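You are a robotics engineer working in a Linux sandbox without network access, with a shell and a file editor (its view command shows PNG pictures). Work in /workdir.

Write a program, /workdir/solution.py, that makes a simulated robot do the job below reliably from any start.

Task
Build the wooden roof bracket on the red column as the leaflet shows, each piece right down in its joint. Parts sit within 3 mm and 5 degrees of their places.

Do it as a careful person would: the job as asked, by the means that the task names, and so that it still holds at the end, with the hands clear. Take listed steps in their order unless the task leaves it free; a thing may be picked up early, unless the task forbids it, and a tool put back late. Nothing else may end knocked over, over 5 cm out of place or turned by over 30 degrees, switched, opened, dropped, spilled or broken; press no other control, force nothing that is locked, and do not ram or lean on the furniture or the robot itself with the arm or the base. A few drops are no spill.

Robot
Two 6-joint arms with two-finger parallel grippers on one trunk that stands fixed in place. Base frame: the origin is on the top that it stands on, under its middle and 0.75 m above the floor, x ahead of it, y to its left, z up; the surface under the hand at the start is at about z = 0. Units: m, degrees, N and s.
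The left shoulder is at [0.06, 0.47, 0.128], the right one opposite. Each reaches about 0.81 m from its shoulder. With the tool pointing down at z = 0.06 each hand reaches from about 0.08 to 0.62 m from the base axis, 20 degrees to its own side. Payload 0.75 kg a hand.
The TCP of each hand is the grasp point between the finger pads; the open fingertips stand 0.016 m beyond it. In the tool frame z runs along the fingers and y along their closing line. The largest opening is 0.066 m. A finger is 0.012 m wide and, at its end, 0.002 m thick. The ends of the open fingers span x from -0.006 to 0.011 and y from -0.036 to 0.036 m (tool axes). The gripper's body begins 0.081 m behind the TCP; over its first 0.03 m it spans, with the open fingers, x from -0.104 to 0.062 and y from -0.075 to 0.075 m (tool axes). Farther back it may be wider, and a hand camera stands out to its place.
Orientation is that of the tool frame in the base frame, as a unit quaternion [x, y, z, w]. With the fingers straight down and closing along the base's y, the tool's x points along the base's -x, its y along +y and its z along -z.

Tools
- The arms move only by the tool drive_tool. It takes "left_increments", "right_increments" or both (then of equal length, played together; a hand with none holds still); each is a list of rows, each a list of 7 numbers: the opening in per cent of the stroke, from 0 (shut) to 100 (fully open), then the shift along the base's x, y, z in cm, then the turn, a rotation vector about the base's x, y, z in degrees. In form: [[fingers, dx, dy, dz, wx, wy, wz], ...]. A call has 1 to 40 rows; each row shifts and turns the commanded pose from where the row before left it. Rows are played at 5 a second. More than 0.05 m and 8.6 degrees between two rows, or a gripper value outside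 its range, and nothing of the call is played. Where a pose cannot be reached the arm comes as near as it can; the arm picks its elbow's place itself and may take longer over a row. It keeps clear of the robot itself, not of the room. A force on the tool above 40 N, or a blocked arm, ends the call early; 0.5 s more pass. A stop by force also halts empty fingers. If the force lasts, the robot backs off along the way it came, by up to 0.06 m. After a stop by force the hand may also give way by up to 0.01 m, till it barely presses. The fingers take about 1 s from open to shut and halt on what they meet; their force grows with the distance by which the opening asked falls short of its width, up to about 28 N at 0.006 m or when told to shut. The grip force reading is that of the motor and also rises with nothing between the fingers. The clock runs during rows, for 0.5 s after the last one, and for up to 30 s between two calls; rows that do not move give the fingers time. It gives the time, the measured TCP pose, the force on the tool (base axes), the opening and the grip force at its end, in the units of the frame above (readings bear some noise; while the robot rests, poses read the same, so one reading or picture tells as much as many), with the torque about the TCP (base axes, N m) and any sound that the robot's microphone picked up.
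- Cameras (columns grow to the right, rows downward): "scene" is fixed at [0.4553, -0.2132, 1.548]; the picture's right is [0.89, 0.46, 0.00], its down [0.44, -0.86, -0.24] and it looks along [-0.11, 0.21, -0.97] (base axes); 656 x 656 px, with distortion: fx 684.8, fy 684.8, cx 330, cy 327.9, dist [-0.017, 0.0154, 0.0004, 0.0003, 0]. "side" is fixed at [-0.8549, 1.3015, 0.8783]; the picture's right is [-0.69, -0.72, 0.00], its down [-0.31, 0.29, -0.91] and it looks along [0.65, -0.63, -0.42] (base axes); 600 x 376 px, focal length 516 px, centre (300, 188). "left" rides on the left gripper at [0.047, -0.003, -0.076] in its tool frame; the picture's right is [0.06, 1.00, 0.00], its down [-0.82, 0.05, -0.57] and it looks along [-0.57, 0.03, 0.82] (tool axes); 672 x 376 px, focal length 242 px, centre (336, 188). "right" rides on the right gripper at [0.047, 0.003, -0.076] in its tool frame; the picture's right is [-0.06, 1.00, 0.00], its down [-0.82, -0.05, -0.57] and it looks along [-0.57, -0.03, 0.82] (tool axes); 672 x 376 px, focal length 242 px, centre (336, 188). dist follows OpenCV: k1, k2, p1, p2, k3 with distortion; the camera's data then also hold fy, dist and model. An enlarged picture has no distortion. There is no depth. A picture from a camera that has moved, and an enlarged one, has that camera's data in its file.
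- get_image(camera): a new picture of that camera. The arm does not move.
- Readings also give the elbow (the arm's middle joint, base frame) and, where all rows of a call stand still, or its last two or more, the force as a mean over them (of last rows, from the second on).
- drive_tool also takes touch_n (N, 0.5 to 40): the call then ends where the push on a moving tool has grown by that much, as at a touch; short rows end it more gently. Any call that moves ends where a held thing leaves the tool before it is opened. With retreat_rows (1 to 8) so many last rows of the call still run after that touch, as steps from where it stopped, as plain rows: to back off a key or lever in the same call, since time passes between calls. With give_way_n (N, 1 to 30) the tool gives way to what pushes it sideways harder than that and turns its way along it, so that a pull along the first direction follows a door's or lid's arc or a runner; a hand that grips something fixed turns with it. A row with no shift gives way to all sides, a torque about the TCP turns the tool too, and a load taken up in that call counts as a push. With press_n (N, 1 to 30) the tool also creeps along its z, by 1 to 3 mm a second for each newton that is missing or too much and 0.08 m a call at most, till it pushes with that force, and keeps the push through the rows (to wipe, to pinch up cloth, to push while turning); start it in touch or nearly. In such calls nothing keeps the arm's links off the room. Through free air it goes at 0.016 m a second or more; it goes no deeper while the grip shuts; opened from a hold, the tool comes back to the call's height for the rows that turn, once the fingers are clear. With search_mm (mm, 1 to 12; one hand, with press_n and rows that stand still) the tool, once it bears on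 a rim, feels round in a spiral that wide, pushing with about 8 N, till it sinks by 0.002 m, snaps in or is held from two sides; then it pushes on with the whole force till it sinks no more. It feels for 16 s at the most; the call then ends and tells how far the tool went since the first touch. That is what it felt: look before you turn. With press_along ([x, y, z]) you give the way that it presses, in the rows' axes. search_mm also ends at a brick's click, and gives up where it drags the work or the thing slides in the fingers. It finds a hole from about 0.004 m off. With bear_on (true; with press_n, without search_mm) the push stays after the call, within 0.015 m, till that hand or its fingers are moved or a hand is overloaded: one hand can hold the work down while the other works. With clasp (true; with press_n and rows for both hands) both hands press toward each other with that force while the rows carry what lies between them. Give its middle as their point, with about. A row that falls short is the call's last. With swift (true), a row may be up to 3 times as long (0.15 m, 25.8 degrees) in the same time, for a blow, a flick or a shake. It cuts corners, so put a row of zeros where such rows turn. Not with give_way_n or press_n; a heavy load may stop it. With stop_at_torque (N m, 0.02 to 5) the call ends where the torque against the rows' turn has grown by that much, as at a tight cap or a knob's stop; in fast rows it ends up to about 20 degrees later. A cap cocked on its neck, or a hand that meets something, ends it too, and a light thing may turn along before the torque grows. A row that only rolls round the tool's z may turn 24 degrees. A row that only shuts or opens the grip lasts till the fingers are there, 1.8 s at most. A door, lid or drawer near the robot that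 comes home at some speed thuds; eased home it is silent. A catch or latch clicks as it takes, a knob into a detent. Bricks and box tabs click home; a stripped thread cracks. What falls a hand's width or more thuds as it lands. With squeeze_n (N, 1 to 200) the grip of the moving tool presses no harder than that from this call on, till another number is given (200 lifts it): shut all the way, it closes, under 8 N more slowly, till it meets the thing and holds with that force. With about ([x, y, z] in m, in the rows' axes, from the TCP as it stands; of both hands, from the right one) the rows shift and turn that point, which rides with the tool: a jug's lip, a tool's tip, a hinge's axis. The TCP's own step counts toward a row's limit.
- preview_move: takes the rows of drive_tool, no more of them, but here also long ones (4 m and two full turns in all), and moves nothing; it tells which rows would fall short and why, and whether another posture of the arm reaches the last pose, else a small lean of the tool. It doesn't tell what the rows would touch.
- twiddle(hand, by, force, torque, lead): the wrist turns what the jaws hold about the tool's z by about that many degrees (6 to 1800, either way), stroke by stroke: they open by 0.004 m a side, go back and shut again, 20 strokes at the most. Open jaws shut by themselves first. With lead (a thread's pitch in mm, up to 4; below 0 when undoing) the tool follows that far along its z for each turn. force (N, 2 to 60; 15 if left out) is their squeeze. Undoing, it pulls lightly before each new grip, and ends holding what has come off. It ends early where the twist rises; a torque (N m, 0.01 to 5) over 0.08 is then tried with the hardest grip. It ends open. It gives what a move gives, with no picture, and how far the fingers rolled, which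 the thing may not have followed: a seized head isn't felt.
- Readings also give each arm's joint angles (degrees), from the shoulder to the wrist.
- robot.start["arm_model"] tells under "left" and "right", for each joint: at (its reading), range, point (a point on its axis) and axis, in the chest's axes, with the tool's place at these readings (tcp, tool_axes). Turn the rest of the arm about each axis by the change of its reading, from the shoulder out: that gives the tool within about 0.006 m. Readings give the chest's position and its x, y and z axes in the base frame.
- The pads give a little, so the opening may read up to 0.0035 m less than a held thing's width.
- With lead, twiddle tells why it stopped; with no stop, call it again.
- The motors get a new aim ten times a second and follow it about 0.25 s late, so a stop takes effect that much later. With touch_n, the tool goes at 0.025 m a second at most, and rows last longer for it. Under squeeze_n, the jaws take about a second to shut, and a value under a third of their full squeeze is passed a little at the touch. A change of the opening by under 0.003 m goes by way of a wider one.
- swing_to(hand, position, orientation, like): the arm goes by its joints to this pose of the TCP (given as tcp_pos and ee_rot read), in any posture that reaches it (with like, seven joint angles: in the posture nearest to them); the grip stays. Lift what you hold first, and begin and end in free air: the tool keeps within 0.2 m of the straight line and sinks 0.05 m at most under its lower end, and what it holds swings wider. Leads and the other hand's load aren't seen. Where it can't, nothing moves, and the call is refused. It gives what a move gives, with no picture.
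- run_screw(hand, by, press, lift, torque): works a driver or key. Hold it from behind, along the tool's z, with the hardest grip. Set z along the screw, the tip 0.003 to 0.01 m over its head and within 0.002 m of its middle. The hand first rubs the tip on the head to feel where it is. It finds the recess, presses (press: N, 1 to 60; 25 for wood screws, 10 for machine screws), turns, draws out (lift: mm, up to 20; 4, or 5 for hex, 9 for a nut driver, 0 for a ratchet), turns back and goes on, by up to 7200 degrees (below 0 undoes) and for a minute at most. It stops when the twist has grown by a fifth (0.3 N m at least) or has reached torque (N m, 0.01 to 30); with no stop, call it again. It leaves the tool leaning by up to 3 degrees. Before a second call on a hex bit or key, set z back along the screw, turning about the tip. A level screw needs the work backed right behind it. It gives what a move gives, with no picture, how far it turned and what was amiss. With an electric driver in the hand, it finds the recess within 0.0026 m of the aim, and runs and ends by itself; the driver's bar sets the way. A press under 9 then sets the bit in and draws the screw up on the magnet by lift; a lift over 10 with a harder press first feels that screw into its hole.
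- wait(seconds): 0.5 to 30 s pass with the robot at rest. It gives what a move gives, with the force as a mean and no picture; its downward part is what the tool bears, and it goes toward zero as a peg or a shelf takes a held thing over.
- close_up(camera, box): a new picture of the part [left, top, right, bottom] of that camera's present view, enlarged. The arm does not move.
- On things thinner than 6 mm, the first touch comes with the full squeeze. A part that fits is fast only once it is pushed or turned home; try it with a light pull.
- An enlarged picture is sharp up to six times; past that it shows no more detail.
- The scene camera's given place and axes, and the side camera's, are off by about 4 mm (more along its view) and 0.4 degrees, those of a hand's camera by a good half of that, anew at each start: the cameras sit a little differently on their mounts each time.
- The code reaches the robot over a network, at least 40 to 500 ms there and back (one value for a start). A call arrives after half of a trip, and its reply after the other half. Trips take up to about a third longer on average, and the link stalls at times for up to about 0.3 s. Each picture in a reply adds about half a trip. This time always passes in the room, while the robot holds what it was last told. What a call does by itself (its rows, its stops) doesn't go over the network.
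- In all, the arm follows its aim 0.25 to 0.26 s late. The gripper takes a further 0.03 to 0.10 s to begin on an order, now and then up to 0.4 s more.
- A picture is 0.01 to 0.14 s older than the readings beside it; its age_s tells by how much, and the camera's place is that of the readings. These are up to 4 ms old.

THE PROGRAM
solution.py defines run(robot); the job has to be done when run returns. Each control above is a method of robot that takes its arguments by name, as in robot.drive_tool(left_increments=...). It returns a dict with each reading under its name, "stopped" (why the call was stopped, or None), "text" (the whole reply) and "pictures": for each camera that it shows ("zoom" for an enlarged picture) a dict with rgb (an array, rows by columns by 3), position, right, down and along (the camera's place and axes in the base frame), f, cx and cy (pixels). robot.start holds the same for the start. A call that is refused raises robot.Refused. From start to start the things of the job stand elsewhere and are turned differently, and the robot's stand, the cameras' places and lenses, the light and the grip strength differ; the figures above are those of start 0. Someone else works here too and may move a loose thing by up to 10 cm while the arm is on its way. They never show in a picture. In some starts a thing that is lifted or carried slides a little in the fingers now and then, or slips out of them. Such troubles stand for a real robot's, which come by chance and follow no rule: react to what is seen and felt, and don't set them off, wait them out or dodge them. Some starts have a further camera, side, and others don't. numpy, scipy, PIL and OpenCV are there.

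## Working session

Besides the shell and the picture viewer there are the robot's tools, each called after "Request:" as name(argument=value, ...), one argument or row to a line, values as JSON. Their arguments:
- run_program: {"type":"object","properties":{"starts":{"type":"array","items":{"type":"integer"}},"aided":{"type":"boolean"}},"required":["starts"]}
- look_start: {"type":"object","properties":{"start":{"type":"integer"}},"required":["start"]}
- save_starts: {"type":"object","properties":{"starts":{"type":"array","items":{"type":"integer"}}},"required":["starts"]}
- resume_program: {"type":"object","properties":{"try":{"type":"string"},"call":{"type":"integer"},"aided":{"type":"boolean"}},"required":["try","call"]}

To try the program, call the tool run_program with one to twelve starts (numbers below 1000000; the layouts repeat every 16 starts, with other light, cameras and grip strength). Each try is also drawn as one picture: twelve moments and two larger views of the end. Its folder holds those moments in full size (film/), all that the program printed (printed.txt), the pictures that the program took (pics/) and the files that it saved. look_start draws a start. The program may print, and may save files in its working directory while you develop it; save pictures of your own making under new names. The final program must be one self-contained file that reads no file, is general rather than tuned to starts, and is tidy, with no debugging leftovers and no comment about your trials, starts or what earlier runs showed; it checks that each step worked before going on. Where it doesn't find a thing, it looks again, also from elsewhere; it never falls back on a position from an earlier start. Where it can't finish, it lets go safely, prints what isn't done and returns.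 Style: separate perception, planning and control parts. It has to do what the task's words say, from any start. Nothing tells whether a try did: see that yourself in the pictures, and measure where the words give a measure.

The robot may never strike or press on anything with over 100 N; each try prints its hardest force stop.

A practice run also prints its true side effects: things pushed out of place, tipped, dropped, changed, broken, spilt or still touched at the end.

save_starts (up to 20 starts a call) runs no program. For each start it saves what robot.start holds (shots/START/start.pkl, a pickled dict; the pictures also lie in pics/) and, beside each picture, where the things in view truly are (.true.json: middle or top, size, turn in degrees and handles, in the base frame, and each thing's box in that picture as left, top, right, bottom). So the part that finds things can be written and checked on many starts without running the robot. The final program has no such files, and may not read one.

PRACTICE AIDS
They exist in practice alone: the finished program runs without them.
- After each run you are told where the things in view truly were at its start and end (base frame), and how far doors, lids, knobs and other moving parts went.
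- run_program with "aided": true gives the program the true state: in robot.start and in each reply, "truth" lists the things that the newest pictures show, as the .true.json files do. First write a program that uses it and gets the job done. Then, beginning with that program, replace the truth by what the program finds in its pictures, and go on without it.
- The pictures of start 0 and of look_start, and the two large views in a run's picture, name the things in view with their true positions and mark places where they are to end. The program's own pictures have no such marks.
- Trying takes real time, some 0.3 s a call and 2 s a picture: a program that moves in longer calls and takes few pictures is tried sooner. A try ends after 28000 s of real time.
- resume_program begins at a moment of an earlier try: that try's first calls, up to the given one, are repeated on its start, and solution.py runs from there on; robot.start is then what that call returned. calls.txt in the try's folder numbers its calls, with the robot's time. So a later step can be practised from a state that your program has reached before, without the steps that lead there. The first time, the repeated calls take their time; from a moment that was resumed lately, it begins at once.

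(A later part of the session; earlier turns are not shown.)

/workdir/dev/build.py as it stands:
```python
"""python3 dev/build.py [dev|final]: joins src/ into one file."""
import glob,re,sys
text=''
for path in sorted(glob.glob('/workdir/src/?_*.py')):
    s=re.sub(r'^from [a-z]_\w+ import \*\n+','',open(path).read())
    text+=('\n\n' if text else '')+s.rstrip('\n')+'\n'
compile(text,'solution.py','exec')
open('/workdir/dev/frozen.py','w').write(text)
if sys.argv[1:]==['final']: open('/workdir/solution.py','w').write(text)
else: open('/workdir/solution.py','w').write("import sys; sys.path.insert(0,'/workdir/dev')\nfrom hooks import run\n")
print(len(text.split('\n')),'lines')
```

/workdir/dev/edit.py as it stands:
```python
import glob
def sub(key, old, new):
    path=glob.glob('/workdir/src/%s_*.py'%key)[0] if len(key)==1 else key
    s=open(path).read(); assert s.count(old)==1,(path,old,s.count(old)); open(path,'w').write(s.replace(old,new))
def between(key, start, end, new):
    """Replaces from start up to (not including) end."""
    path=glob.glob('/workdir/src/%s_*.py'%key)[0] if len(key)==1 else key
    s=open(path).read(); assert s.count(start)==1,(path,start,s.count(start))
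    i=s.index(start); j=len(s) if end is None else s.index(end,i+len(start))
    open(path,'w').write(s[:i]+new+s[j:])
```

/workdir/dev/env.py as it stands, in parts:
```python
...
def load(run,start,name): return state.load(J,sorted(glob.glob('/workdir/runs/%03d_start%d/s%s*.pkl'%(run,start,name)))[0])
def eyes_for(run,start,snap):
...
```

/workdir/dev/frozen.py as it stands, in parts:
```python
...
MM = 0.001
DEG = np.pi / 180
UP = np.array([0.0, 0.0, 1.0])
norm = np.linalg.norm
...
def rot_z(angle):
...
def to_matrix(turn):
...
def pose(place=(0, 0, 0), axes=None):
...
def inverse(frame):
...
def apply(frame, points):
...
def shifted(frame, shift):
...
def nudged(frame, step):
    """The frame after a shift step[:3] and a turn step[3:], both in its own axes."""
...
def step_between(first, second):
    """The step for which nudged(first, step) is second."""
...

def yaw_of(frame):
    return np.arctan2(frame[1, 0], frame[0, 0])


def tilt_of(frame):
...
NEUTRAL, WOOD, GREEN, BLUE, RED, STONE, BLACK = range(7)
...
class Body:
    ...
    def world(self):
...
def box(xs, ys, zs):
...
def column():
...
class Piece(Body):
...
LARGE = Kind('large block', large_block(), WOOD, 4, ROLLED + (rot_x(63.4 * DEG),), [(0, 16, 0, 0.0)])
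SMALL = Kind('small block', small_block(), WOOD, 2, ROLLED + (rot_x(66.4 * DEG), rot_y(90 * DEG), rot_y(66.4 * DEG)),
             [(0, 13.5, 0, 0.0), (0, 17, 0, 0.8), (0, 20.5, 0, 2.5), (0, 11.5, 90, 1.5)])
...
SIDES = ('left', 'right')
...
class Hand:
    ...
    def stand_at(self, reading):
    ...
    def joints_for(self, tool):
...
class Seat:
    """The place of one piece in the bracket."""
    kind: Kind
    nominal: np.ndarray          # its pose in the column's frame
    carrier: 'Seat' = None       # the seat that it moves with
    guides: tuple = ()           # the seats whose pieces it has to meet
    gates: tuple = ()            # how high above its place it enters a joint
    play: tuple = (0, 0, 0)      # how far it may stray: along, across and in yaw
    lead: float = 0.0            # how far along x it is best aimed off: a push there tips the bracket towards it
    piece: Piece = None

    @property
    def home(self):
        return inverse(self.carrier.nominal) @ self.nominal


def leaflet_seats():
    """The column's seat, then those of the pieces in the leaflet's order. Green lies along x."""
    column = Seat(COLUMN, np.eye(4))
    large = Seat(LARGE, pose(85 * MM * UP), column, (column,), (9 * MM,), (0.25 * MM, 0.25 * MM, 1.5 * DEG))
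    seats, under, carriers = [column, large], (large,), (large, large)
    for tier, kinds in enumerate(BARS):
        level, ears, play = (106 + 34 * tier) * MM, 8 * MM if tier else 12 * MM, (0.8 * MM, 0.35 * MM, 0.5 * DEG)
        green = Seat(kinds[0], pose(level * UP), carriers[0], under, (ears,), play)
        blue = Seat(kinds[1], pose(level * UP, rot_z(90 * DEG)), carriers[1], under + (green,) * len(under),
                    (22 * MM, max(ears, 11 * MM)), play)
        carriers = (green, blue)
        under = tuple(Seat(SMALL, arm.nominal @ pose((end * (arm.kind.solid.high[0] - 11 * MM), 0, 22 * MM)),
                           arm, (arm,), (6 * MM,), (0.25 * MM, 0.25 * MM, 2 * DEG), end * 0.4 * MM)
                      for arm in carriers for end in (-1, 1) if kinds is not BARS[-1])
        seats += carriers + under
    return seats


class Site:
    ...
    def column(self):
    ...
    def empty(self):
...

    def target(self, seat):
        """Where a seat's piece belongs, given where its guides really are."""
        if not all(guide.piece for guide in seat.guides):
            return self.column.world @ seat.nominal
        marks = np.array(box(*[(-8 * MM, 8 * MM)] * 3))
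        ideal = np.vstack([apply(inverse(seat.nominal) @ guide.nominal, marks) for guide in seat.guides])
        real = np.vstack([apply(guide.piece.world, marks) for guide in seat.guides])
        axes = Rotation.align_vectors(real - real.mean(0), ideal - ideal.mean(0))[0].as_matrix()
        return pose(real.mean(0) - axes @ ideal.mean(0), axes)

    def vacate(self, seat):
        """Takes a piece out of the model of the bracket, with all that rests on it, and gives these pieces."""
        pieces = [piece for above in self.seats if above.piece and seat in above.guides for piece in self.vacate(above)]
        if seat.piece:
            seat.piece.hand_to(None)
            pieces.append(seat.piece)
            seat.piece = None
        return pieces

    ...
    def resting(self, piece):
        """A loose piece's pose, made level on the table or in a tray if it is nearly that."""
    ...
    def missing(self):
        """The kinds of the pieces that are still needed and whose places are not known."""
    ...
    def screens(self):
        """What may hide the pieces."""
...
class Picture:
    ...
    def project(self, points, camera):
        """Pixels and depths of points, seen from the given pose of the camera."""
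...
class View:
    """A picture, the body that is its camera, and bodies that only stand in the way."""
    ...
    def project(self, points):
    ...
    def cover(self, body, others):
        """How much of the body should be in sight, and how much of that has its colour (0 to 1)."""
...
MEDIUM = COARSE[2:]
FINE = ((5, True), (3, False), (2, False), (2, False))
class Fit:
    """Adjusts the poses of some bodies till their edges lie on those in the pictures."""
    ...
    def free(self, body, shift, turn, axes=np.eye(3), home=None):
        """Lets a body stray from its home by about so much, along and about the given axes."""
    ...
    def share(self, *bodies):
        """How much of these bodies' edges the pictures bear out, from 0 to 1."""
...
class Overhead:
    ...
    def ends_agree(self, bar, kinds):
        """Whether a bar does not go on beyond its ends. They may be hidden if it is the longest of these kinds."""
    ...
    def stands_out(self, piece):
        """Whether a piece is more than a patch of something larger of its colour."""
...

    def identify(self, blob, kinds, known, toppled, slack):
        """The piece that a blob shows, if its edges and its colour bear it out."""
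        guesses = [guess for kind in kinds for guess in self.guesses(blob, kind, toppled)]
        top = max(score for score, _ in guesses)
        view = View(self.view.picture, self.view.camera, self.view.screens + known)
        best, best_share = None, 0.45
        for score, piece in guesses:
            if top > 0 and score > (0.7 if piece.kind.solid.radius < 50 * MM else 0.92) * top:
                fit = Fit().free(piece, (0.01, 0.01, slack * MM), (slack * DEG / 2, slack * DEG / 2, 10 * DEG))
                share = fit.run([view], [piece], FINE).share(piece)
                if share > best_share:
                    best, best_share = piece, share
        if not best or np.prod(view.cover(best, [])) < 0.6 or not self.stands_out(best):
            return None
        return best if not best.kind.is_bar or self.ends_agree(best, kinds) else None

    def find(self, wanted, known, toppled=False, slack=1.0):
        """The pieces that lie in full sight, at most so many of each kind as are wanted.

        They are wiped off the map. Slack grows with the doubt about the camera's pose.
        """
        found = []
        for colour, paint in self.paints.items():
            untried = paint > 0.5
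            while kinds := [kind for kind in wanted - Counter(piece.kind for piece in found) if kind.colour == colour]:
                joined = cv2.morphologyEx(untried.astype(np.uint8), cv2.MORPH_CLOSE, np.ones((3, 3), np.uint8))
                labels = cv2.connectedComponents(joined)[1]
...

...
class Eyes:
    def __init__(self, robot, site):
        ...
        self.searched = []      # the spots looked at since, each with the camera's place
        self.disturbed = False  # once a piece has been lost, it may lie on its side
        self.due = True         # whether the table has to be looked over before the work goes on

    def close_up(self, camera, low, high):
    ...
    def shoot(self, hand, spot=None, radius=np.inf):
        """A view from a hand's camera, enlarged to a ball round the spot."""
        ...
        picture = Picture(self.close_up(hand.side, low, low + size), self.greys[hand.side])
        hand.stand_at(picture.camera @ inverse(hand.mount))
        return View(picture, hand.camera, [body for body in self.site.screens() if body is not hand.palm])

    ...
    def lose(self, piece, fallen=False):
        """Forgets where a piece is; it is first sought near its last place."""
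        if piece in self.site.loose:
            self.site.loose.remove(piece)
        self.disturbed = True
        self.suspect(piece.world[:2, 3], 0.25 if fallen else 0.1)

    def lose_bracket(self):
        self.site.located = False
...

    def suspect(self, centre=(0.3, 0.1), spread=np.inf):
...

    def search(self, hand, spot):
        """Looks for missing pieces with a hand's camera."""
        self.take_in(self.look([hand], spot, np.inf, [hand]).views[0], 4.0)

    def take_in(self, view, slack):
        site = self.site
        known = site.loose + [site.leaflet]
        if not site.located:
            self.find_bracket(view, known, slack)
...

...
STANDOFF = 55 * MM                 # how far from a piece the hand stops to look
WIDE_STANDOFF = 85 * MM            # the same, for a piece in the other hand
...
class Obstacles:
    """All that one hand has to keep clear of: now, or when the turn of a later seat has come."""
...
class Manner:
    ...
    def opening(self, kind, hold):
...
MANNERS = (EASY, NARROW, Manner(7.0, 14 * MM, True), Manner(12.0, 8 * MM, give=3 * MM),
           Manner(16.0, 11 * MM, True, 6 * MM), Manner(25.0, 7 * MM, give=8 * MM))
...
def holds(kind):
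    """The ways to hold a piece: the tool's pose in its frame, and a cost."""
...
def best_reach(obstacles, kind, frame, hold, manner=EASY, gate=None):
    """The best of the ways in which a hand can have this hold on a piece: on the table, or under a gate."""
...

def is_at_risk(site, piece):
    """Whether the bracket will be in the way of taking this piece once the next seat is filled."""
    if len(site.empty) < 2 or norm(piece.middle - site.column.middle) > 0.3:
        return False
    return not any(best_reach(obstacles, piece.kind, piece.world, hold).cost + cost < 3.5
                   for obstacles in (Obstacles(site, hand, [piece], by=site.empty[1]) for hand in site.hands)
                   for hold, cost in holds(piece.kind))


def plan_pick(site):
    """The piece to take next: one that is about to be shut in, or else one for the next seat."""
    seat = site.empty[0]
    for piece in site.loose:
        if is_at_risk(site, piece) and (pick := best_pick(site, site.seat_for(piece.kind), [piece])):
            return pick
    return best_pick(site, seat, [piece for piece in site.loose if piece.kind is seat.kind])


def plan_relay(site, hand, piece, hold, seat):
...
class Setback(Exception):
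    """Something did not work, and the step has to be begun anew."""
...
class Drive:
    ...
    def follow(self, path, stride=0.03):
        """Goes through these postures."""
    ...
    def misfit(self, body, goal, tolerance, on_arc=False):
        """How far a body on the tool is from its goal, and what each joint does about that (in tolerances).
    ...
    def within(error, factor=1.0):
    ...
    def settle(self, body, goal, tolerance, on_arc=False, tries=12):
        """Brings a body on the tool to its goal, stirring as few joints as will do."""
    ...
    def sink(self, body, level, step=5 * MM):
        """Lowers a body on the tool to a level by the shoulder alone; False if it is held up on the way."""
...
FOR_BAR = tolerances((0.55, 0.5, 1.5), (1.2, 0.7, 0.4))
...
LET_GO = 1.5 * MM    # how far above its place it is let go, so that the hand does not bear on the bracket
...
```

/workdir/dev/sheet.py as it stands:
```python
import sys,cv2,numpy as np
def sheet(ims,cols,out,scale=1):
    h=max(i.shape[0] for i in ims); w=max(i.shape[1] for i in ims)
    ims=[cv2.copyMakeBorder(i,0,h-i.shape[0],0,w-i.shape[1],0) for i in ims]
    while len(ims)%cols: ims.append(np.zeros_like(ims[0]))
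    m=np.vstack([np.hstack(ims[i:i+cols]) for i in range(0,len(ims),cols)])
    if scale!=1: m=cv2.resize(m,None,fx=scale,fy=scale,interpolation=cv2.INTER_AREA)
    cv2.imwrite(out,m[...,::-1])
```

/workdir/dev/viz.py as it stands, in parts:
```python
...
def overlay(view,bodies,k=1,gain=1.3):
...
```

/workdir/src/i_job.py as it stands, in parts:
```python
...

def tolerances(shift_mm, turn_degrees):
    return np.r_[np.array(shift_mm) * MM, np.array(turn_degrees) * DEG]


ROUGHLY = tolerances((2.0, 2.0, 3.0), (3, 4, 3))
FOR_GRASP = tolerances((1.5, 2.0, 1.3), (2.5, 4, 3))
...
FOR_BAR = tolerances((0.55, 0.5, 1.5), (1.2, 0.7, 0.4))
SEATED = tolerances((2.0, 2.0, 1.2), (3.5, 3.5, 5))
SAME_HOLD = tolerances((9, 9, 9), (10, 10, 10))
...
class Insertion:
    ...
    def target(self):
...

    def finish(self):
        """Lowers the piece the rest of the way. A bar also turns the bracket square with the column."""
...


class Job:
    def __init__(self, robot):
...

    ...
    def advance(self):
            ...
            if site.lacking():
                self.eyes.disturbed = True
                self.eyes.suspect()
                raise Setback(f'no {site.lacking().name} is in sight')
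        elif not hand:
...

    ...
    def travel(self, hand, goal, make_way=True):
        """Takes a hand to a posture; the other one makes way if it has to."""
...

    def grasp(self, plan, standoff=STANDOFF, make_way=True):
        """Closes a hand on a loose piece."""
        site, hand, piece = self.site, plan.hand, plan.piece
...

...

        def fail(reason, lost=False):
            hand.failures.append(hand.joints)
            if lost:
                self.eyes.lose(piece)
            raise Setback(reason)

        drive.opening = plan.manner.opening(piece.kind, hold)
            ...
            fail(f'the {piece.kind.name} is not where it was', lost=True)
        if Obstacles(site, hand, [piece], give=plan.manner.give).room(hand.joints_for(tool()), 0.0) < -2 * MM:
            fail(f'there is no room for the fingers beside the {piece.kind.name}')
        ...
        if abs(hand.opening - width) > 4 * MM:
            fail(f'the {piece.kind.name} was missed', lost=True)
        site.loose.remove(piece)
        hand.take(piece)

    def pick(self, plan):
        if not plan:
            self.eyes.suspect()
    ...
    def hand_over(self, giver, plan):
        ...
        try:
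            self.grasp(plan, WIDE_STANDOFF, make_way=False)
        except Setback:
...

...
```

```bash
cd /workdir; cat > /tmp/t4.py <<'EOF'
import sys; sys.path.insert(0,'/workdir/dev')
from env import *
np.set_printoptions(precision=2)
U=np.r_[[MM]*3,[DEG]*3]
for st in (35,44,34):
  M,L=pickle.load(open('/workdir/runs/032_start%d/moves.pkl'%st,'rb'))
  rows=[]
  for c,fresh,failed,hands,built in L:
    side,reading,tool,held=hands[0]
    m=[x for x in M if x[1]==side and x[0]<c][-1]; r=m[2]
    rd=pose(r[side+'_tcp_pos'], Rotation.from_quat(r[side+'_ee_rot']).as_matrix())
    rows.append((c,side,step_between(rd,reading)/U))
  for side in SIDES:
    a=np.array([r[2] for r in rows if r[1]==side]); print(st,side,len(a),'mean',a.mean(0),'sd',a.std(0))
  if st==35:
    for r in rows:
        if 780<r[0]<830 or 300<r[0]<321: print(r)
EOF
python3 /tmp/t4.py
```

```text
35 left 51 mean [-0.27 -0.15 -0.3   0.    0.01 -0.01] sd [0.27 0.27 0.33 0.06 0.06 0.05]
35 right 198 mean [-0.58 -0.82  0.08  0.02  0.04 -0.  ] sd [0.48 0.56 0.45 0.06 0.08 0.06]
(305, 'right', array([-0.33,  0.1 , -0.1 ,  0.01, -0.02,  0.07]))
(309, 'right', array([-0.21, -0.09, -0.09, -0.02,  0.05, -0.02]))
(313, 'right', array([ 0.01,  0.17, -0.29, -0.05, -0.08,  0.05]))
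(316, 'right', array([-0.17, -0.05,  0.03, -0.02,  0.04, -0.05]))
(782, 'right', array([-0.29, -1.74,  0.24,  0.07,  0.08, -0.03]))
(786, 'right', array([-0.27, -1.66, -0.05, -0.02,  0.14, -0.05]))
(791, 'right', array([-0.37, -1.68,  0.06,  0.06,  0.07,  0.06]))
(797, 'right', array([-0.16, -1.31, -0.06,  0.01,  0.06, -0.08]))
(801, 'right', array([-0.52, -1.36, -0.06,  0.01,  0.01,  0.07]))
(806, 'right', array([-0.35, -1.51, -0.12,  0.02, -0.01, -0.09]))
(811, 'right', array([-0.29, -1.59, -0.03,  0.03,  0.12, -0.01]))
(815, 'right', array([ 0.03, -1.48, -0.16, -0.  ,  0.  , -0.04]))
(825, 'right', array([-0.26, -1.56,  0.04,  0.04,  0.13, -0.02]))
(828, 'right', array([-0.4 , -1.66, -0.23,  0.04,  0.05,  0.04]))
44 left 67 mean [-0.09 -0.12  0.04 -0.    0.04  0.03] sd [0.3  0.24 0.43 0.08 0.08 0.05]
44 right 75 mean [ 0.55 -0.37  0.41  0.09  0.    0.  ] sd [0.48 0.36 0.39 0.09 0.08 0.06]
34 left 51 mean [-0.2   0.02  0.3  -0.03 -0.   -0.  ] sd [0.33 0.29 0.5  0.07 0.09 0.05]
34 right 91 mean [0.52 0.62 0.15 0.01 0.03 0.03] sd [0.42 0.43 0.46 0.07 0.08 0.06]
```

```bash
cd /workdir; cat > /tmp/t4.py <<'EOF'
import sys; sys.path.insert(0,'/workdir/dev')
from env import *
np.set_printoptions(precision=2)
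for st in (35,44,34,46,37):
  M,L=pickle.load(open('/workdir/runs/032_start%d/moves.pkl'%st,'rb'))
  for side in SIDES:
    A=[];y=[];rot=[]
    for c,fresh,failed,hands,built in L:
      for s,reading,tool,held in hands:
        if s!=side: continue
        r=[x for x in M if x[1]==side and x[0]<c][-1][2]
        rd=pose(r[side+'_tcp_pos'], Rotation.from_quat(r[side+'_ee_rot']).as_matrix())
        A.append(np.c_[np.eye(3),reading[:3,:3]]); y.append((reading[:3,3]-rd[:3,3])/MM); rot.append(step_between(rd,reading)[3:]/DEG)
    A=np.vstack(A); y=np.concatenate(y); x=np.linalg.lstsq(A,y,rcond=None)[0]
    print(st,side,len(y)//3,'base',x[:3],'tool',x[3:],'resid',(y-A@x).reshape(-1,3).std(0),'rot sd',np.std(rot,axis=0))
print(M[5][2])
EOF
python3 /tmp/t4.py; grep -n "close_up" runs/032_start44/calls.txt | head -3
```

```text
35 left 207 base [-0.46 -0.32  0.18] tool [-0.49  0.27 -0.36] resid [0.49 0.85 1.69] rot sd [0.12 0.17 0.21]
35 right 228 base [-0.19  0.78 -0.39] tool [-0.27 -0.75 -0.34] resid [0.33 0.33 0.53] rot sd [0.09 0.09 0.09]
44 left 121 base [ 0.27 -0.11  1.38] tool [0.39 0.41 1.33] resid [1.11 0.91 0.89] rot sd [0.16 0.13 0.1 ]
44 right 118 base [ 0.65  0.35 -0.08] tool [ 0.7  -0.02  0.26] resid [0.37 0.51 0.64] rot sd [0.1  0.09 0.11]
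34 left 114 base [ 0.11 -0.31 -0.23] tool [0.09 0.52 0.18] resid [0.56 0.86 1.45] rot sd [0.11 0.13 0.1 ]
34 right 117 base [-0.02 -0.5   0.  ] tool [0.24 0.82 0.35] resid [0.42 0.42 0.59] rot sd [0.07 0.09 0.12]
46 left 112 base [ 0.08 -0.57  0.49] tool [0.1  0.   0.66] resid [0.74 0.58 0.84] rot sd [0.16 0.1  0.16]
46 right 121 base [-0.4  -0.03  0.07] tool [-0.23  0.28  0.37] resid [0.27 0.65 0.92] rot sd [0.07 0.13 0.12]
37 left 111 base [-0.26 -0.1   0.11] tool [-0.48 -0.06  0.22] resid [0.55 0.74 1.42] rot sd [0.12 0.14 0.19]
37 right 122 base [ 0.36  1.04 -0.94] tool [ 0.51 -0.21 -0.09] resid [0.41 0.53 1.46] rot sd [0.13 0.1  0.18]
{'right_tcp_pos': [0.1525, -0.1066, 0.0218], 'right_ee_rot': [-0.272, 0.96, 0.003, 0.064], 'right_force': [0.8, 2.6, 5.1], 'right_ft_torque': [-0.32, 0.14, -0.13], 'right_grip_width': 0.0659, 'right_grasp_force': 0.1, 'right_joint angles': [79.1, 13.3, 0.0, 115.1, -8.5, 48.3, 52.7], 'right_elbow': [0.0826, -0.3427, 0.405], "right joints allow a turn about the tool's z of": [120.0, -220.0]}
1:1 0.2 s close_up
2:2 0.5 s close_up
6:6 17.8 s close_up
```

```bash
cd /workdir; cat > solution.py <<'EOF'
import numpy as np
from scipy.spatial.transform import Rotation
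def run(robot):
    r=robot.close_up(camera='right',box=[100,50,300,200])
    print(list(r)); print(r['text'][:600]); print({k:v for k,v in r['pictures']['zoom'].items() if k!='rgb'}, np.asarray(r['pictures']['zoom']['rgb']).shape)
    r=robot.get_image(camera='right'); print(list(r))
EOF
```

```text
(no output)
```

Request:
run_program(
  starts=[35],
  aided=true,
)

```text
start 35: the program ran to its end; ended at 0 s after 2 calls; force stops 0; side effects: none; picture: runs/033_start35/film.png
truly, at the start (base frame, m): model column middle [0.193, -0.005, 0.047], turned 2.0 degrees; large block middle [0.084, -0.277, 0.017], turned 52.0 degrees; short green arm middle [0.296, 0.308, 0.018], turned -3.0 degrees; short blue arm middle [0.219, 0.181, 0.018], turned -13.0 degrees; small block middle [0.34, -0.035, 0.01], turned -6.0 degrees; small block middle [0.541, -0.303, 0.01], turned 20.0 degrees; small block middle [0.414, -0.049, 0.01], turned -7.0 degrees; small block middle [0.353, -0.429, 0.014], turned 24.0 degrees; long green arm middle [0.291, 0.217, 0.018], turned -3.0 degrees; long blue arm middle [0.298, 0.354, 0.018], turned -3.0 degrees; small block middle [0.175, -0.551, 0.01], turned -150.0 degrees; small block middle [0.097, -0.132, 0.01], turned -57.0 degrees; small block middle [0.197, -0.148, 0.01], turned -95.0 degrees; small block middle [0.328, -0.087, 0.01], turned 88.0 degrees; green beam middle [0.286, 0.125, 0.015], turned -3.0 degrees; blue beam middle [0.293, 0.263, 0.015], turned -3.0 degrees
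truly, at the end (base frame, m): model column middle [0.193, -0.005, 0.047], turned 2.0 degrees; large block middle [0.084, -0.277, 0.017], turned 52.0 degrees; short green arm middle [0.296, 0.308, 0.018], turned -3.0 degrees; short blue arm middle [0.219, 0.181, 0.018], turned -13.0 degrees; small block middle [0.34, -0.035, 0.01], turned -6.0 degrees; small block middle [0.541, -0.303, 0.01], turned 20.0 degrees; small block middle [0.414, -0.049, 0.01], turned -7.0 degrees; small block middle [0.353, -0.429, 0.014], turned 24.0 degrees; long green arm middle [0.291, 0.217, 0.018], turned -3.0 degrees; long blue arm middle [0.298, 0.354, 0.018], turned -3.0 degrees; small block middle [0.175, -0.551, 0.01], turned -150.0 degrees; small block middle [0.097, -0.132, 0.01], turned -57.0 degrees; small block middle [0.197, -0.148, 0.01], turned -95.0 degrees; small block middle [0.328, -0.087, 0.01], turned 88.0 degrees; green beam middle [0.286, 0.125, 0.015], turned -3.0 degrees; blue beam middle [0.293, 0.263, 0.015], turned -3.0 degrees
['stopped', 'text', '2.51 times; it has an f, cx and cy of its own', 'truth', 'pictures']
2.51 times; it has an f, cx and cy of its own
{'position': array([ 0.2418, -0.0012,  0.3006]), 'right': array([ 0.0568,  0.9982, -0.0168]), 'down': array([ 0.8213, -0.0371,  0.5693]), 'along': array([ 0.5676, -0.0462, -0.822 ]), 'f': 605.6, 'cx': 676.9, 'cy': 345.9, 'age_s': 0.034} (376, 672, 3)
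['stopped', 'text', 'taken', 'truth', 'pictures']
```

```bash
cd /workdir; cat > /tmp/t5.py <<'EOF'
import sys; sys.path.insert(0,'/workdir/dev')
from env import *
np.set_printoptions(precision=1)
def myfit(self, hands, views, bodies, stages, roll, along):
        fit = Fit()
        for hand in hands:
            doubt = 0.3
            fit.free(hand.tool, 8 * MM * doubt, 2.5 * DEG * doubt)
            if hand.held:
                fit.free(hand.held, np.array([2, 0.4, 2]) * MM, np.array([0.7, 3, 0.7]) * DEG, hand.tool.world[:3, :3])
        for seat in self.site.seats[1:]:
            if seat.piece in bodies:
                rock = 1.0 * DEG if seat.kind is LARGE else 0.15 * DEG
                play=list(seat.play); rr=rock
                if seat.kind.is_bar: play[0]=along*MM; rr=roll*DEG
                fit.free(seat.piece, (*play[:2], 0.1 * MM), (rr, rock, play[2]), seat.piece.world[:3, :3], seat.home)
        return fit.run(views, bodies, stages)
def pairs(run,st,lo,hi):
    names=sorted(os.path.basename(f)[1:-4] for f in glob.glob('/workdir/runs/%03d_start%d/s*_shot*.pkl'%(run,st)))
    return [(a,b) for a,b in zip(names,names[1:]) if int(b[:4])==int(a[:4])+1 and a[-1]!=b[-1] and lo<=int(a[:4])<=hi]
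for run,st,lo,hi in ((32,46,620,640),(32,46,655,680),(32,44,690,720),(32,45,570,600)):
  for a,b in pairs(run,st,lo,hi)[1::2]:
    for roll,along in ((.15,.8),(1.0,1.5),(2,3)):
        snap=load(run,st,b); S=snap[0]; e=eyes_for(run,st,snap)
        ha,hb=[S.hands['lr'.index(n[-1])] for n in (a,b)]
        views=[View(load(run,st,a)[-1].picture,ha.camera,[x for x in S.screens() if x is not ha.palm]),snap[-1]]
        for _ in range(2): fit=myfit(e,[ha,hb],views,S.built+S.held,MEDIUM,roll,along)
        C=inverse(S.column.world)
        bars=[s for s in S.seats if s.piece and (s.kind.is_bar or s.kind is LARGE)]
        print(st,a,roll,'share %.3f'%fit.share(*S.built),' '.join(str((C@p.world)[:2,3]/MM) for p in [s.piece for s in bars]+S.held),'roll',np.array([step_between(S.column.world@s.nominal,s.piece.world)[3] for s in bars])/DEG, 'col',fit.found[S.column],'green dir %.0f'%(yaw_of(S.column.world)/DEG))
EOF
python3 /tmp/t5.py
```

```text
46 0629_shotl 0.15 share 0.829 [ 0.  -0.1] [ 0.5 -0. ] [-0.2  0.3] [-1.8 -0.3] [-1.  -0.7] [-1.2 -0.8] roll [ 0.   0.1 -0.   0.1 -0.2] col 23 green dir 114
46 0629_shotl 1.0 share 0.959 [ 0.  -0.1] [-0.3  0. ] [0.5 0.2] [-2.4 -0.3] [-1.2 -0.4] [-1.3 -0.7] roll [-0.2  0.1 -1.9  0.  -2.1] col 22 green dir 114
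46 0629_shotl 2 share 0.960 [ 0.  -0.1] [-0.3  0. ] [0.5 0.2] [-2.4 -0.3] [-1.2 -0.5] [-1.3 -0.7] roll [-0.2  0.1 -2.   0.1 -2.1] col 23 green dir 114
46 0637_shotl 0.15 share 0.944 [ 0.  -0.1] [-0.6  0.2] [-0.4  0.5] [-2.7  0.1] [-1.7  0. ] [-2.9  0.4] roll [-0.5 -0.4 -0.6 -0.3 -1.  -0.2] col 40 green dir 114
46 0637_shotl 1.0 share 0.940 [ 0.1 -0. ] [-0.5  0.1] [0.3 0.4] [-2.7 -0.1] [-1.5 -0.2] [-3.1  0.2] roll [-0.4 -0.1 -2.1 -0.2 -2.1  0.2] col 39 green dir 114
46 0637_shotl 2 share 0.938 [ 0.1 -0. ] [-0.5  0.1] [0.3 0.4] [-2.7 -0.1] [-1.5 -0.2] [-3.1  0.2] roll [-0.4 -0.1 -2.2 -0.2 -2.1  0.2] col 39 green dir 114
46 0661_shotl 0.15 share 0.865 [ 0.1 -0. ] [-0.6  0. ] [-0.7  0.4] [-3.1 -0.4] [-1.8 -0.5] [-3.8 -0.5] [-4.9 -0.9] roll [ 0.2  0.3 -0.8  0.3 -1.1  0.3] col 20 green dir 114
46 0661_shotl 1.0 share 0.918 [0. 0.] [-0.4  0.1] [0.4 0.3] [-2.8 -0.5] [-1.3 -0.7] [-3.4 -0.7] [-4.7 -1. ] roll [ 0.3  0.5 -2.5  0.5 -2.9  0.3] col 21 green dir 114
46 0661_shotl 2 share 0.919 [0. 0.] [-0.4  0.1] [0.6 0.4] [-2.9 -0.5] [-1.2 -0.6] [-3.5 -0.7] [-4.7 -1. ] roll [ 0.2  0.5 -2.7  0.5 -2.9  0.4] col 20 green dir 114
46 0670_shotl 0.15 share 0.893 [0. 0.] [-0.7 -0. ] [-0.9  0.3] [-3.1 -0.4] [-2.2 -0.7] [-4.1 -0.6] [-4.4 -0.6] roll [ 0.3  0.3 -0.9  0.3 -1.3  0.3] col 21 green dir 114
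46 0670_shotl 1.0 share 0.921 [0. 0.] [-0.6  0.1] [0.1 0.3] [-3.1 -0.5] [-1.8 -0.7] [-4.1 -0.7] [-4.4 -0.8] roll [ 0.2  0.6 -2.9  0.4 -3.   0.3] col 25 green dir 114
46 0670_shotl 2 share 0.919 [0. 0.] [-0.5  0.1] [0.2 0.3] [-3.  -0.5] [-1.8 -0.7] [-4.  -0.7] [-4.3 -0.8] roll [ 0.2  0.6 -3.1  0.4 -3.   0.3] col 26 green dir 114
44 0694_shotl 0.15 share 0.945 [-0.1  0. ] [ 0.2 -0.2] [ 0.  -0.5] [-0.5 -0.5] [-0.2 -0.3] [-0.2 -1. ] [ 0.2 -1.2] roll [ 0.3  0.3 -0.1  0.3 -0.1  0.2] col 33 green dir 84
44 0694_shotl 1.0 share 0.944 [-0.1  0. ] [ 0.3 -0.2] [ 0.1 -0.5] [-0.4 -0.5] [-0.1 -0.4] [-0.2 -1.1] [ 0.2 -1.2] roll [ 0.3  0.5 -0.2  0.3 -0.2  0.1] col 33 green dir 84
44 0694_shotl 2 share 0.947 [-0.1  0. ] [ 0.3 -0.2] [ 0.1 -0.5] [-0.4 -0.5] [-0.1 -0.4] [-0.2 -1.1] [ 0.2 -1.2] roll [ 0.3  0.5 -0.2  0.3 -0.2  0.1] col 33 green dir 84
44 0702_shotl 0.15 share 0.944 [-0.  0.] [ 0.2 -0.3] [-0.  -0.4] [-0.4 -0.4] [-0.2 -0.3] [ 0.4 -0.9] [-0.7 -1.1] roll [0.2 0.2 0.2 0.2 0.2 0.2] col 31 green dir 84
44 0702_shotl 1.0 share 0.947 [-0.  0.] [ 0.3 -0.3] [ 0.1 -0.5] [-0.4 -0.4] [-0.2 -0.3] [ 0.4 -0.9] [-0.7 -1.1] roll [ 0.2  0.3 -0.1  0.2  0.2  0.1] col 30 green dir 84
44 0702_shotl 2 share 0.946 [-0.  0.] [ 0.3 -0.3] [ 0.1 -0.5] [-0.4 -0.4] [-0.2 -0.3] [ 0.4 -0.9] [-0.7 -1.1] roll [ 0.2  0.3 -0.1  0.2  0.3  0.1] col 29 green dir 84
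45 0583_shotl 0.15 share 0.934 [-0.  0.] [ 0.4 -0.3] [ 0.3 -0.4] [ 0.5 -0.1] [0.6 0.2] [ 1.2 -0.4] [ 1.3 -0.3] roll [-0.  -0.   0.1  0.   0.1  0. ] col 28 green dir 93
45 0583_shotl 1.0 share 0.938 [-0.  0.] [ 0.4 -0.3] [ 0.3 -0.4] [ 0.6 -0.1] [0.8 0.2] [ 1.4 -0.4] [ 1.4 -0.3] roll [-0.  -0.1  0.3  0.1  0.   0. ] col 28 green dir 93
45 0583_shotl 2 share 0.939 [-0.  0.] [ 0.4 -0.3] [ 0.2 -0.5] [ 0.6 -0.1] [0.7 0.2] [ 1.4 -0.4] [ 1.4 -0.3] roll [-0.1 -0.1  0.3  0.1 -0.1  0. ] col 28 green dir 93
45 0594_shotl 0.15 share 0.959 [-0.  0.] [ 0.3 -0.4] [ 0.3 -0.4] [ 0.4 -0.3] [0.6 0. ] [ 0.  -0.7] [ 0.5 -0.6] roll [ 0.2  0.1 -0.   0.2 -0.   0.2 -0.1] col 40 green dir 93
45 0594_shotl 1.0 share 0.956 [-0.  0.] [ 0.3 -0.4] [ 0.4 -0.4] [ 0.5 -0.3] [0.6 0. ] [ 0.1 -0.7] [ 0.6 -0.6] roll [ 0.2  0.1 -0.1  0.2  0.   0.3 -0.3] col 39 green dir 93
45 0594_shotl 2 share 0.959 [-0.  0.] [ 0.3 -0.4] [ 0.4 -0.4] [ 0.5 -0.3] [0.6 0.1] [ 0.1 -0.7] [ 0.6 -0.6] roll [ 0.2  0.1 -0.1  0.2  0.   0.2 -0.4] col 40 green dir 93
```

```bash
cd /workdir; cat > /tmp/e6.py <<'EOF'
import sys; sys.path.insert(0,'/workdir/dev')
from edit import *
sub('f',"""        hand.stand_at(picture.camera @ inverse(hand.mount))
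""","")
between('c',"    def target(self, seat):","    def vacate(self, seat):",'''    def target(self, seat):
        """Where a seat's piece belongs, given where its guides really are. A slot does not guide it lengthwise."""
        if not all(guide.piece for guide in seat.guides):
            return self.column.world @ seat.nominal
        guess, rows, offsets = seat.carrier.piece.world @ seat.home, [], []
        for guide in seat.guides:
            place = inverse(seat.nominal) @ guide.nominal
            marks = np.array(box(*[(-8 * MM, 8 * MM)] * 3)) + (*place[:2, 3], seat.gates[-1])
            strayed = apply(inverse(guess) @ guide.piece.world @ inverse(place), marks) - marks
            for axis in place[:3, :3].T[guide.kind is SMALL:]:
                rows.append(np.c_[np.tile(axis, (len(marks), 1)), np.cross(marks, axis)])
                offsets.append(strayed @ axis)
        return nudged(guess, np.linalg.lstsq(np.vstack(rows), np.concatenate(offsets), rcond=None)[0])

''')
between('f',"        for seat in self.site.seats[1:]:\n            if seat.piece in bodies and seat.piece is not unsure:","        return fit.run(views, bodies, stages)",'''        for seat in self.site.seats[1:]:
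            if seat.piece in bodies and seat.piece is not unsure:
                fit.free(seat.piece, seat.play[:3], seat.play[3:], seat.piece.world[:3, :3], seat.home)
        for piece in bodies:
            if piece is unsure:
                fit.free(piece, 4 * MM, 6 * DEG)
            elif piece in self.site.loose:
                tilt = 0.4 if tilt_of(piece.world) < 4 * DEG else 3
                fit.free(piece, 2 * MM, np.array([tilt, tilt, 3]) * DEG, home=self.site.resting(piece))
''')
sub('c',"    play: tuple = (0, 0, 0)      # how far it may stray: along, across and in yaw\n","    play: np.ndarray = None      # how far it may stray along and about its axes\n")
sub('c',"(9 * MM,), (0.25 * MM, 0.25 * MM, 1.5 * DEG))","(9 * MM,), tolerances((0.25, 0.25, 0.1), (1, 1, 1.5)))")
sub('c',"""        level, ears, play = (106 + 34 * tier) * MM, 8 * MM if tier else 12 * MM, (0.8 * MM, 0.35 * MM, 0.5 * DEG)
""","""        level, ears = (106 + 34 * tier) * MM, 8 * MM if tier else 12 * MM
        play = tolerances((1.2, 0.35, 0.1), (1, 0.15, 0.5))
""")
sub('c',"(6 * MM,), (0.25 * MM, 0.25 * MM, 2 * DEG), end * 0.4 * MM)","(6 * MM,), tolerances((0.25, 0.25, 0.1), (0.15, 0.15, 2)), end * 0.4 * MM)")
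sub('i','''def tolerances(shift_mm, turn_degrees):
    return np.r_[np.array(shift_mm) * MM, np.array(turn_degrees) * DEG]


''','')
sub('i',"=====\n\n\nROUGHLY","=====\n\nROUGHLY")
sub('a','''def yaw_of(frame):''','''def tolerances(shift_mm, turn_degrees):
    return np.r_[np.array(shift_mm) * MM, np.array(turn_degrees) * DEG]


def yaw_of(frame):''')
between('i',"    def finish(self):","class Job:",'''    def centre(self):
        """Lets a bar draw the bracket, within the play of its joints, square and centred over the column."""
        for _ in range(3):
            goal = self.site.column.world @ self.seat.nominal @ pose(3 * MM * UP)
            if self.seat.kind.colour == GREEN:  # its notch has to stay in line with the slots for the blue bar
                goal = goal @ pose(step_between(goal, self.target)[:3] * [1, 0, 0])
            if self.drive.within(self.drive.misfit(self.piece, goal, CENTRED)[0]):
                break
            self.drive.settle(self.piece, goal, 1.2 * FOR_BAR, tries=5)
            if not self.look():
                break

    def finish(self):
        """Lowers the piece the rest of the way."""
        if self.seat.kind.is_bar:
            self.drive.sink(self.piece, self.target[2, 3] + 3.5 * MM)
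            self.centre()
        self.drive.sink(self.piece, self.target[2, 3] + LET_GO)


''')
sub('i',"SEATED = ","CENTRED = tolerances((1.0, 1.3, 4.0), (5, 5, 0.7))\nSEATED = ")

between('e',"    def identify(self, blob, kinds, known, toppled, slack):","    def find(self, wanted",'''    def propped(self, piece):
        """Ways in which a piece that is seen about there may lean on something."""
        steepest = 25 * DEG * np.array([1, min(1.0, 35 * MM / piece.solid.radius), 0])
        ray, heading = piece.middle - self.view.origin, rot_z(yaw_of(piece.world))
        for way in [np.zeros(3)] + [rot_z(angle)[0] for angle in np.arange(6) * 60 * DEG]:
            frame = pose(piece.middle, to_matrix(heading @ (way * steepest))) @ pose(-piece.middle) @ piece.world
            lowest = apply(frame, piece.solid.corners)[:, 2].min()
            yield Piece(piece.kind, shifted(frame, ray * (3 * MM - lowest) / ray[2]))

    def identify(self, blob, kinds, known, toppled, slack):
        """The piece that a blob shows, if its edges and its colour bear it out."""
        view = View(self.view.picture, self.view.camera, self.view.screens + known)

        def ranked(pieces, rise, tilt, stages, doubt=0.0):
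            fits = (Fit().free(piece, (0.01, 0.01, rise), (tilt, tilt, 10 * DEG)) for piece in pieces)
            shares = [fit.run([view], fit.bodies, stages).share(*fit.bodies) - doubt for fit in fits]
            return sorted(zip(shares, pieces), key=lambda each: -each[0])

        guesses = [guess for kind in kinds for guess in self.guesses(blob, kind, toppled)]
        top = max(score for score, _ in guesses)
        if top <= 0:
            return None
        likely = [piece for score, piece in guesses if score > (0.7 if piece.solid.radius < 50 * MM else 0.92) * top]
        options = ranked(likely, slack * MM, slack * DEG / 2, FINE)
        if toppled and options[0][0] < 0.8:
            leaning = [each for _, piece in options[:8] for each in self.propped(piece)]
            options += ranked(leaning, 4 * slack * MM, 15 * DEG, MEDIUM[1:2] + FINE, 0.12)
        share, best = max(options, key=lambda each: each[0])
        if share < 0.45 or np.prod(view.cover(best, [])) < 0.6 or not self.stands_out(best):
            return None
        return best if not best.kind.is_bar or self.ends_agree(best, kinds) else None

''')
sub('f',"""        self.disturbed = False  # once""","""        self.refuted = []       # pieces that a hand did not find as the scene camera showed them
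        self.disturbed = False  # once""")
sub('f',"""            self.site.loose.remove(piece)
        self.disturbed = True
""","""            self.site.loose.remove(piece)
        self.refuted += [] if fallen else [piece]
        self.disturbed = True
""")
sub('f',"""    def lose_bracket(self):""","""    def start_afresh(self):
        self.refuted, self.disturbed = [], True
        self.suspect()

    def lose_bracket(self):""")
sub('i',"""                self.eyes.disturbed = True
                self.eyes.suspect()
""","""                self.eyes.start_afresh()
""")
sub('f',"""                    site.loose.remove(piece)
            self.take_in(view, 1.0)
""","""                    site.loose.remove(piece)
            self.refuted = [piece for piece in self.refuted if view.cover(piece, [])[1] > 0.7]
            view.screens += self.refuted
            self.take_in(view, 1.0)
""")
between('f',"    def search(self, hand, spot):","    def take_in(self",'''    def search(self, hand, spot):
        """Looks for missing pieces with a hand's camera: closely at a spot, and all round it."""
        wide = self.look([hand], spot, np.inf, [hand]).views[0]
        if self.disturbed:
            self.take_in(self.shoot(hand, spot, 0.15 if any(kind.is_bar for kind in self.site.missing()) else 0.07), 4.0)
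        self.take_in(wide, 4.0)

''')
between('i',"        def fail(reason, lost=False):","        if Obstacles(site, hand, [piece], give",'''        def fail(reason):
            hand.failures.append(hand.joints)
            raise Setback(reason)

        def look(size, fresh, share):
            if not self.eyes.look([hand], tool()[:3, 3], size, fresh, [[piece]], share):
                if on_table:
                    self.eyes.lose(piece)
                    self.eyes.search(hand, piece.middle)
                fail(f'the {piece.kind.name} is not where it was')

        drive.opening = plan.manner.opening(piece.kind, hold)
        self.travel(hand, hand.joints_for(tool(STANDOFF if on_table else WIDE_STANDOFF)), make_way=on_table)
        look(radius, [hand], 0.5)
        drive.follow([hand.joints_for(tool(near))], 0.015)
        look(0.7 * radius, (), 0.55)
''')
sub('i',"def grasp(self, plan, standoff=STANDOFF, make_way=True):\n        \"\"\"Closes a hand on a loose piece.\"\"\"","def grasp(self, plan, on_table=True):\n        \"\"\"Closes a hand on a piece that lies about, or that the other hand holds out.\"\"\"")
sub('i',"self.grasp(plan, WIDE_STANDOFF, make_way=False)","self.grasp(plan, on_table=False)")
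sub('i',"""            fail(f'the {piece.kind.name} was missed', lost=True)
""","""            self.eyes.lose(piece)
            fail(f'the {piece.kind.name} was missed')
""")
between('g',"def is_at_risk(site, piece):","def plan_pick(site):",'''def is_at_risk(site, piece):
    """Whether the bracket will be in the way of taking this piece once the next seat is filled."""
    def trouble(by):
        for manner in MANNERS:
            cost = min(best_reach(obstacles, piece.kind, piece.world, hold, manner).cost + extra
                       for obstacles in (Obstacles(site, hand, [piece], by=by, give=manner.give) for hand in site.hands)
                       for hold, extra in holds(piece.kind))
            if np.isfinite(cost):
                return cost + manner.cost
        return np.inf

    if len(site.empty) < 2 or norm(piece.middle - site.column.middle) > 0.3:
        return False
    later = trouble(site.empty[1])
    return later > 3.5 and later > trouble(None) + 1


''')
EOF
python3 /tmp/e6.py && python3 dev/build.py && cat > /tmp/t6.py <<'EOF'
import sys; sys.path.insert(0,'/workdir/dev')
from env import *
def fix(S):
    new=leaflet_seats()
    for a,b in zip(S.seats,new): a.play=b.play
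ims=[]
for name in sys.argv[1:]:
    snap=load(32,42,name); S=snap[0]; fix(S); e=eyes_for(32,42,snap); e.disturbed=True
    view=snap[4]; S.loose=[p for p in S.loose if p.kind is not LARGE and norm(p.middle-[.335,-.32,.014])>.02]
    t=time.time(); e.take_in(view,1.0 if 'take' in name else 4.0)
    near=[p for p in S.loose if norm(p.middle-[.34,-.33,.02])<.05]
    print(name,[(p.kind.name,p.middle*1000,round(tilt_of(p.world)/DEG)) for p in near],'%.1fs'%(time.time()-t))
    im=overlay(view,near,gain=1.2) if near else view.picture.rgb
    if 'take' in name:
        c=view.project(np.array([.34,-.33,.02])).astype(int); s=im.shape[1]/view.picture.size[0]; c=(c*s).astype(int); im=cv2.resize(im[c[1]-94:c[1]+94,c[0]-168:c[0]+168],None,fx=2,fy=2)
    ims.append(cv2.resize(im,(672,376)))
sheet(ims,2,'/tmp/a.png')
EOF
python3 /tmp/t6.py 0043_take 0045_shotr 0059_shotr 0087_shotr
```

```text
2447 lines
0043_take [('large block', array([ 338.3, -335.2,   30.4]), 159)] 2.2s
0045_shotr [('large block', array([ 337.9, -337.5,   25. ]), 156)] 2.1s
0059_shotr [] 2.3s
0087_shotr [('large block', array([ 337.6, -335.3,   21.1]), 154)] 2.1s
```

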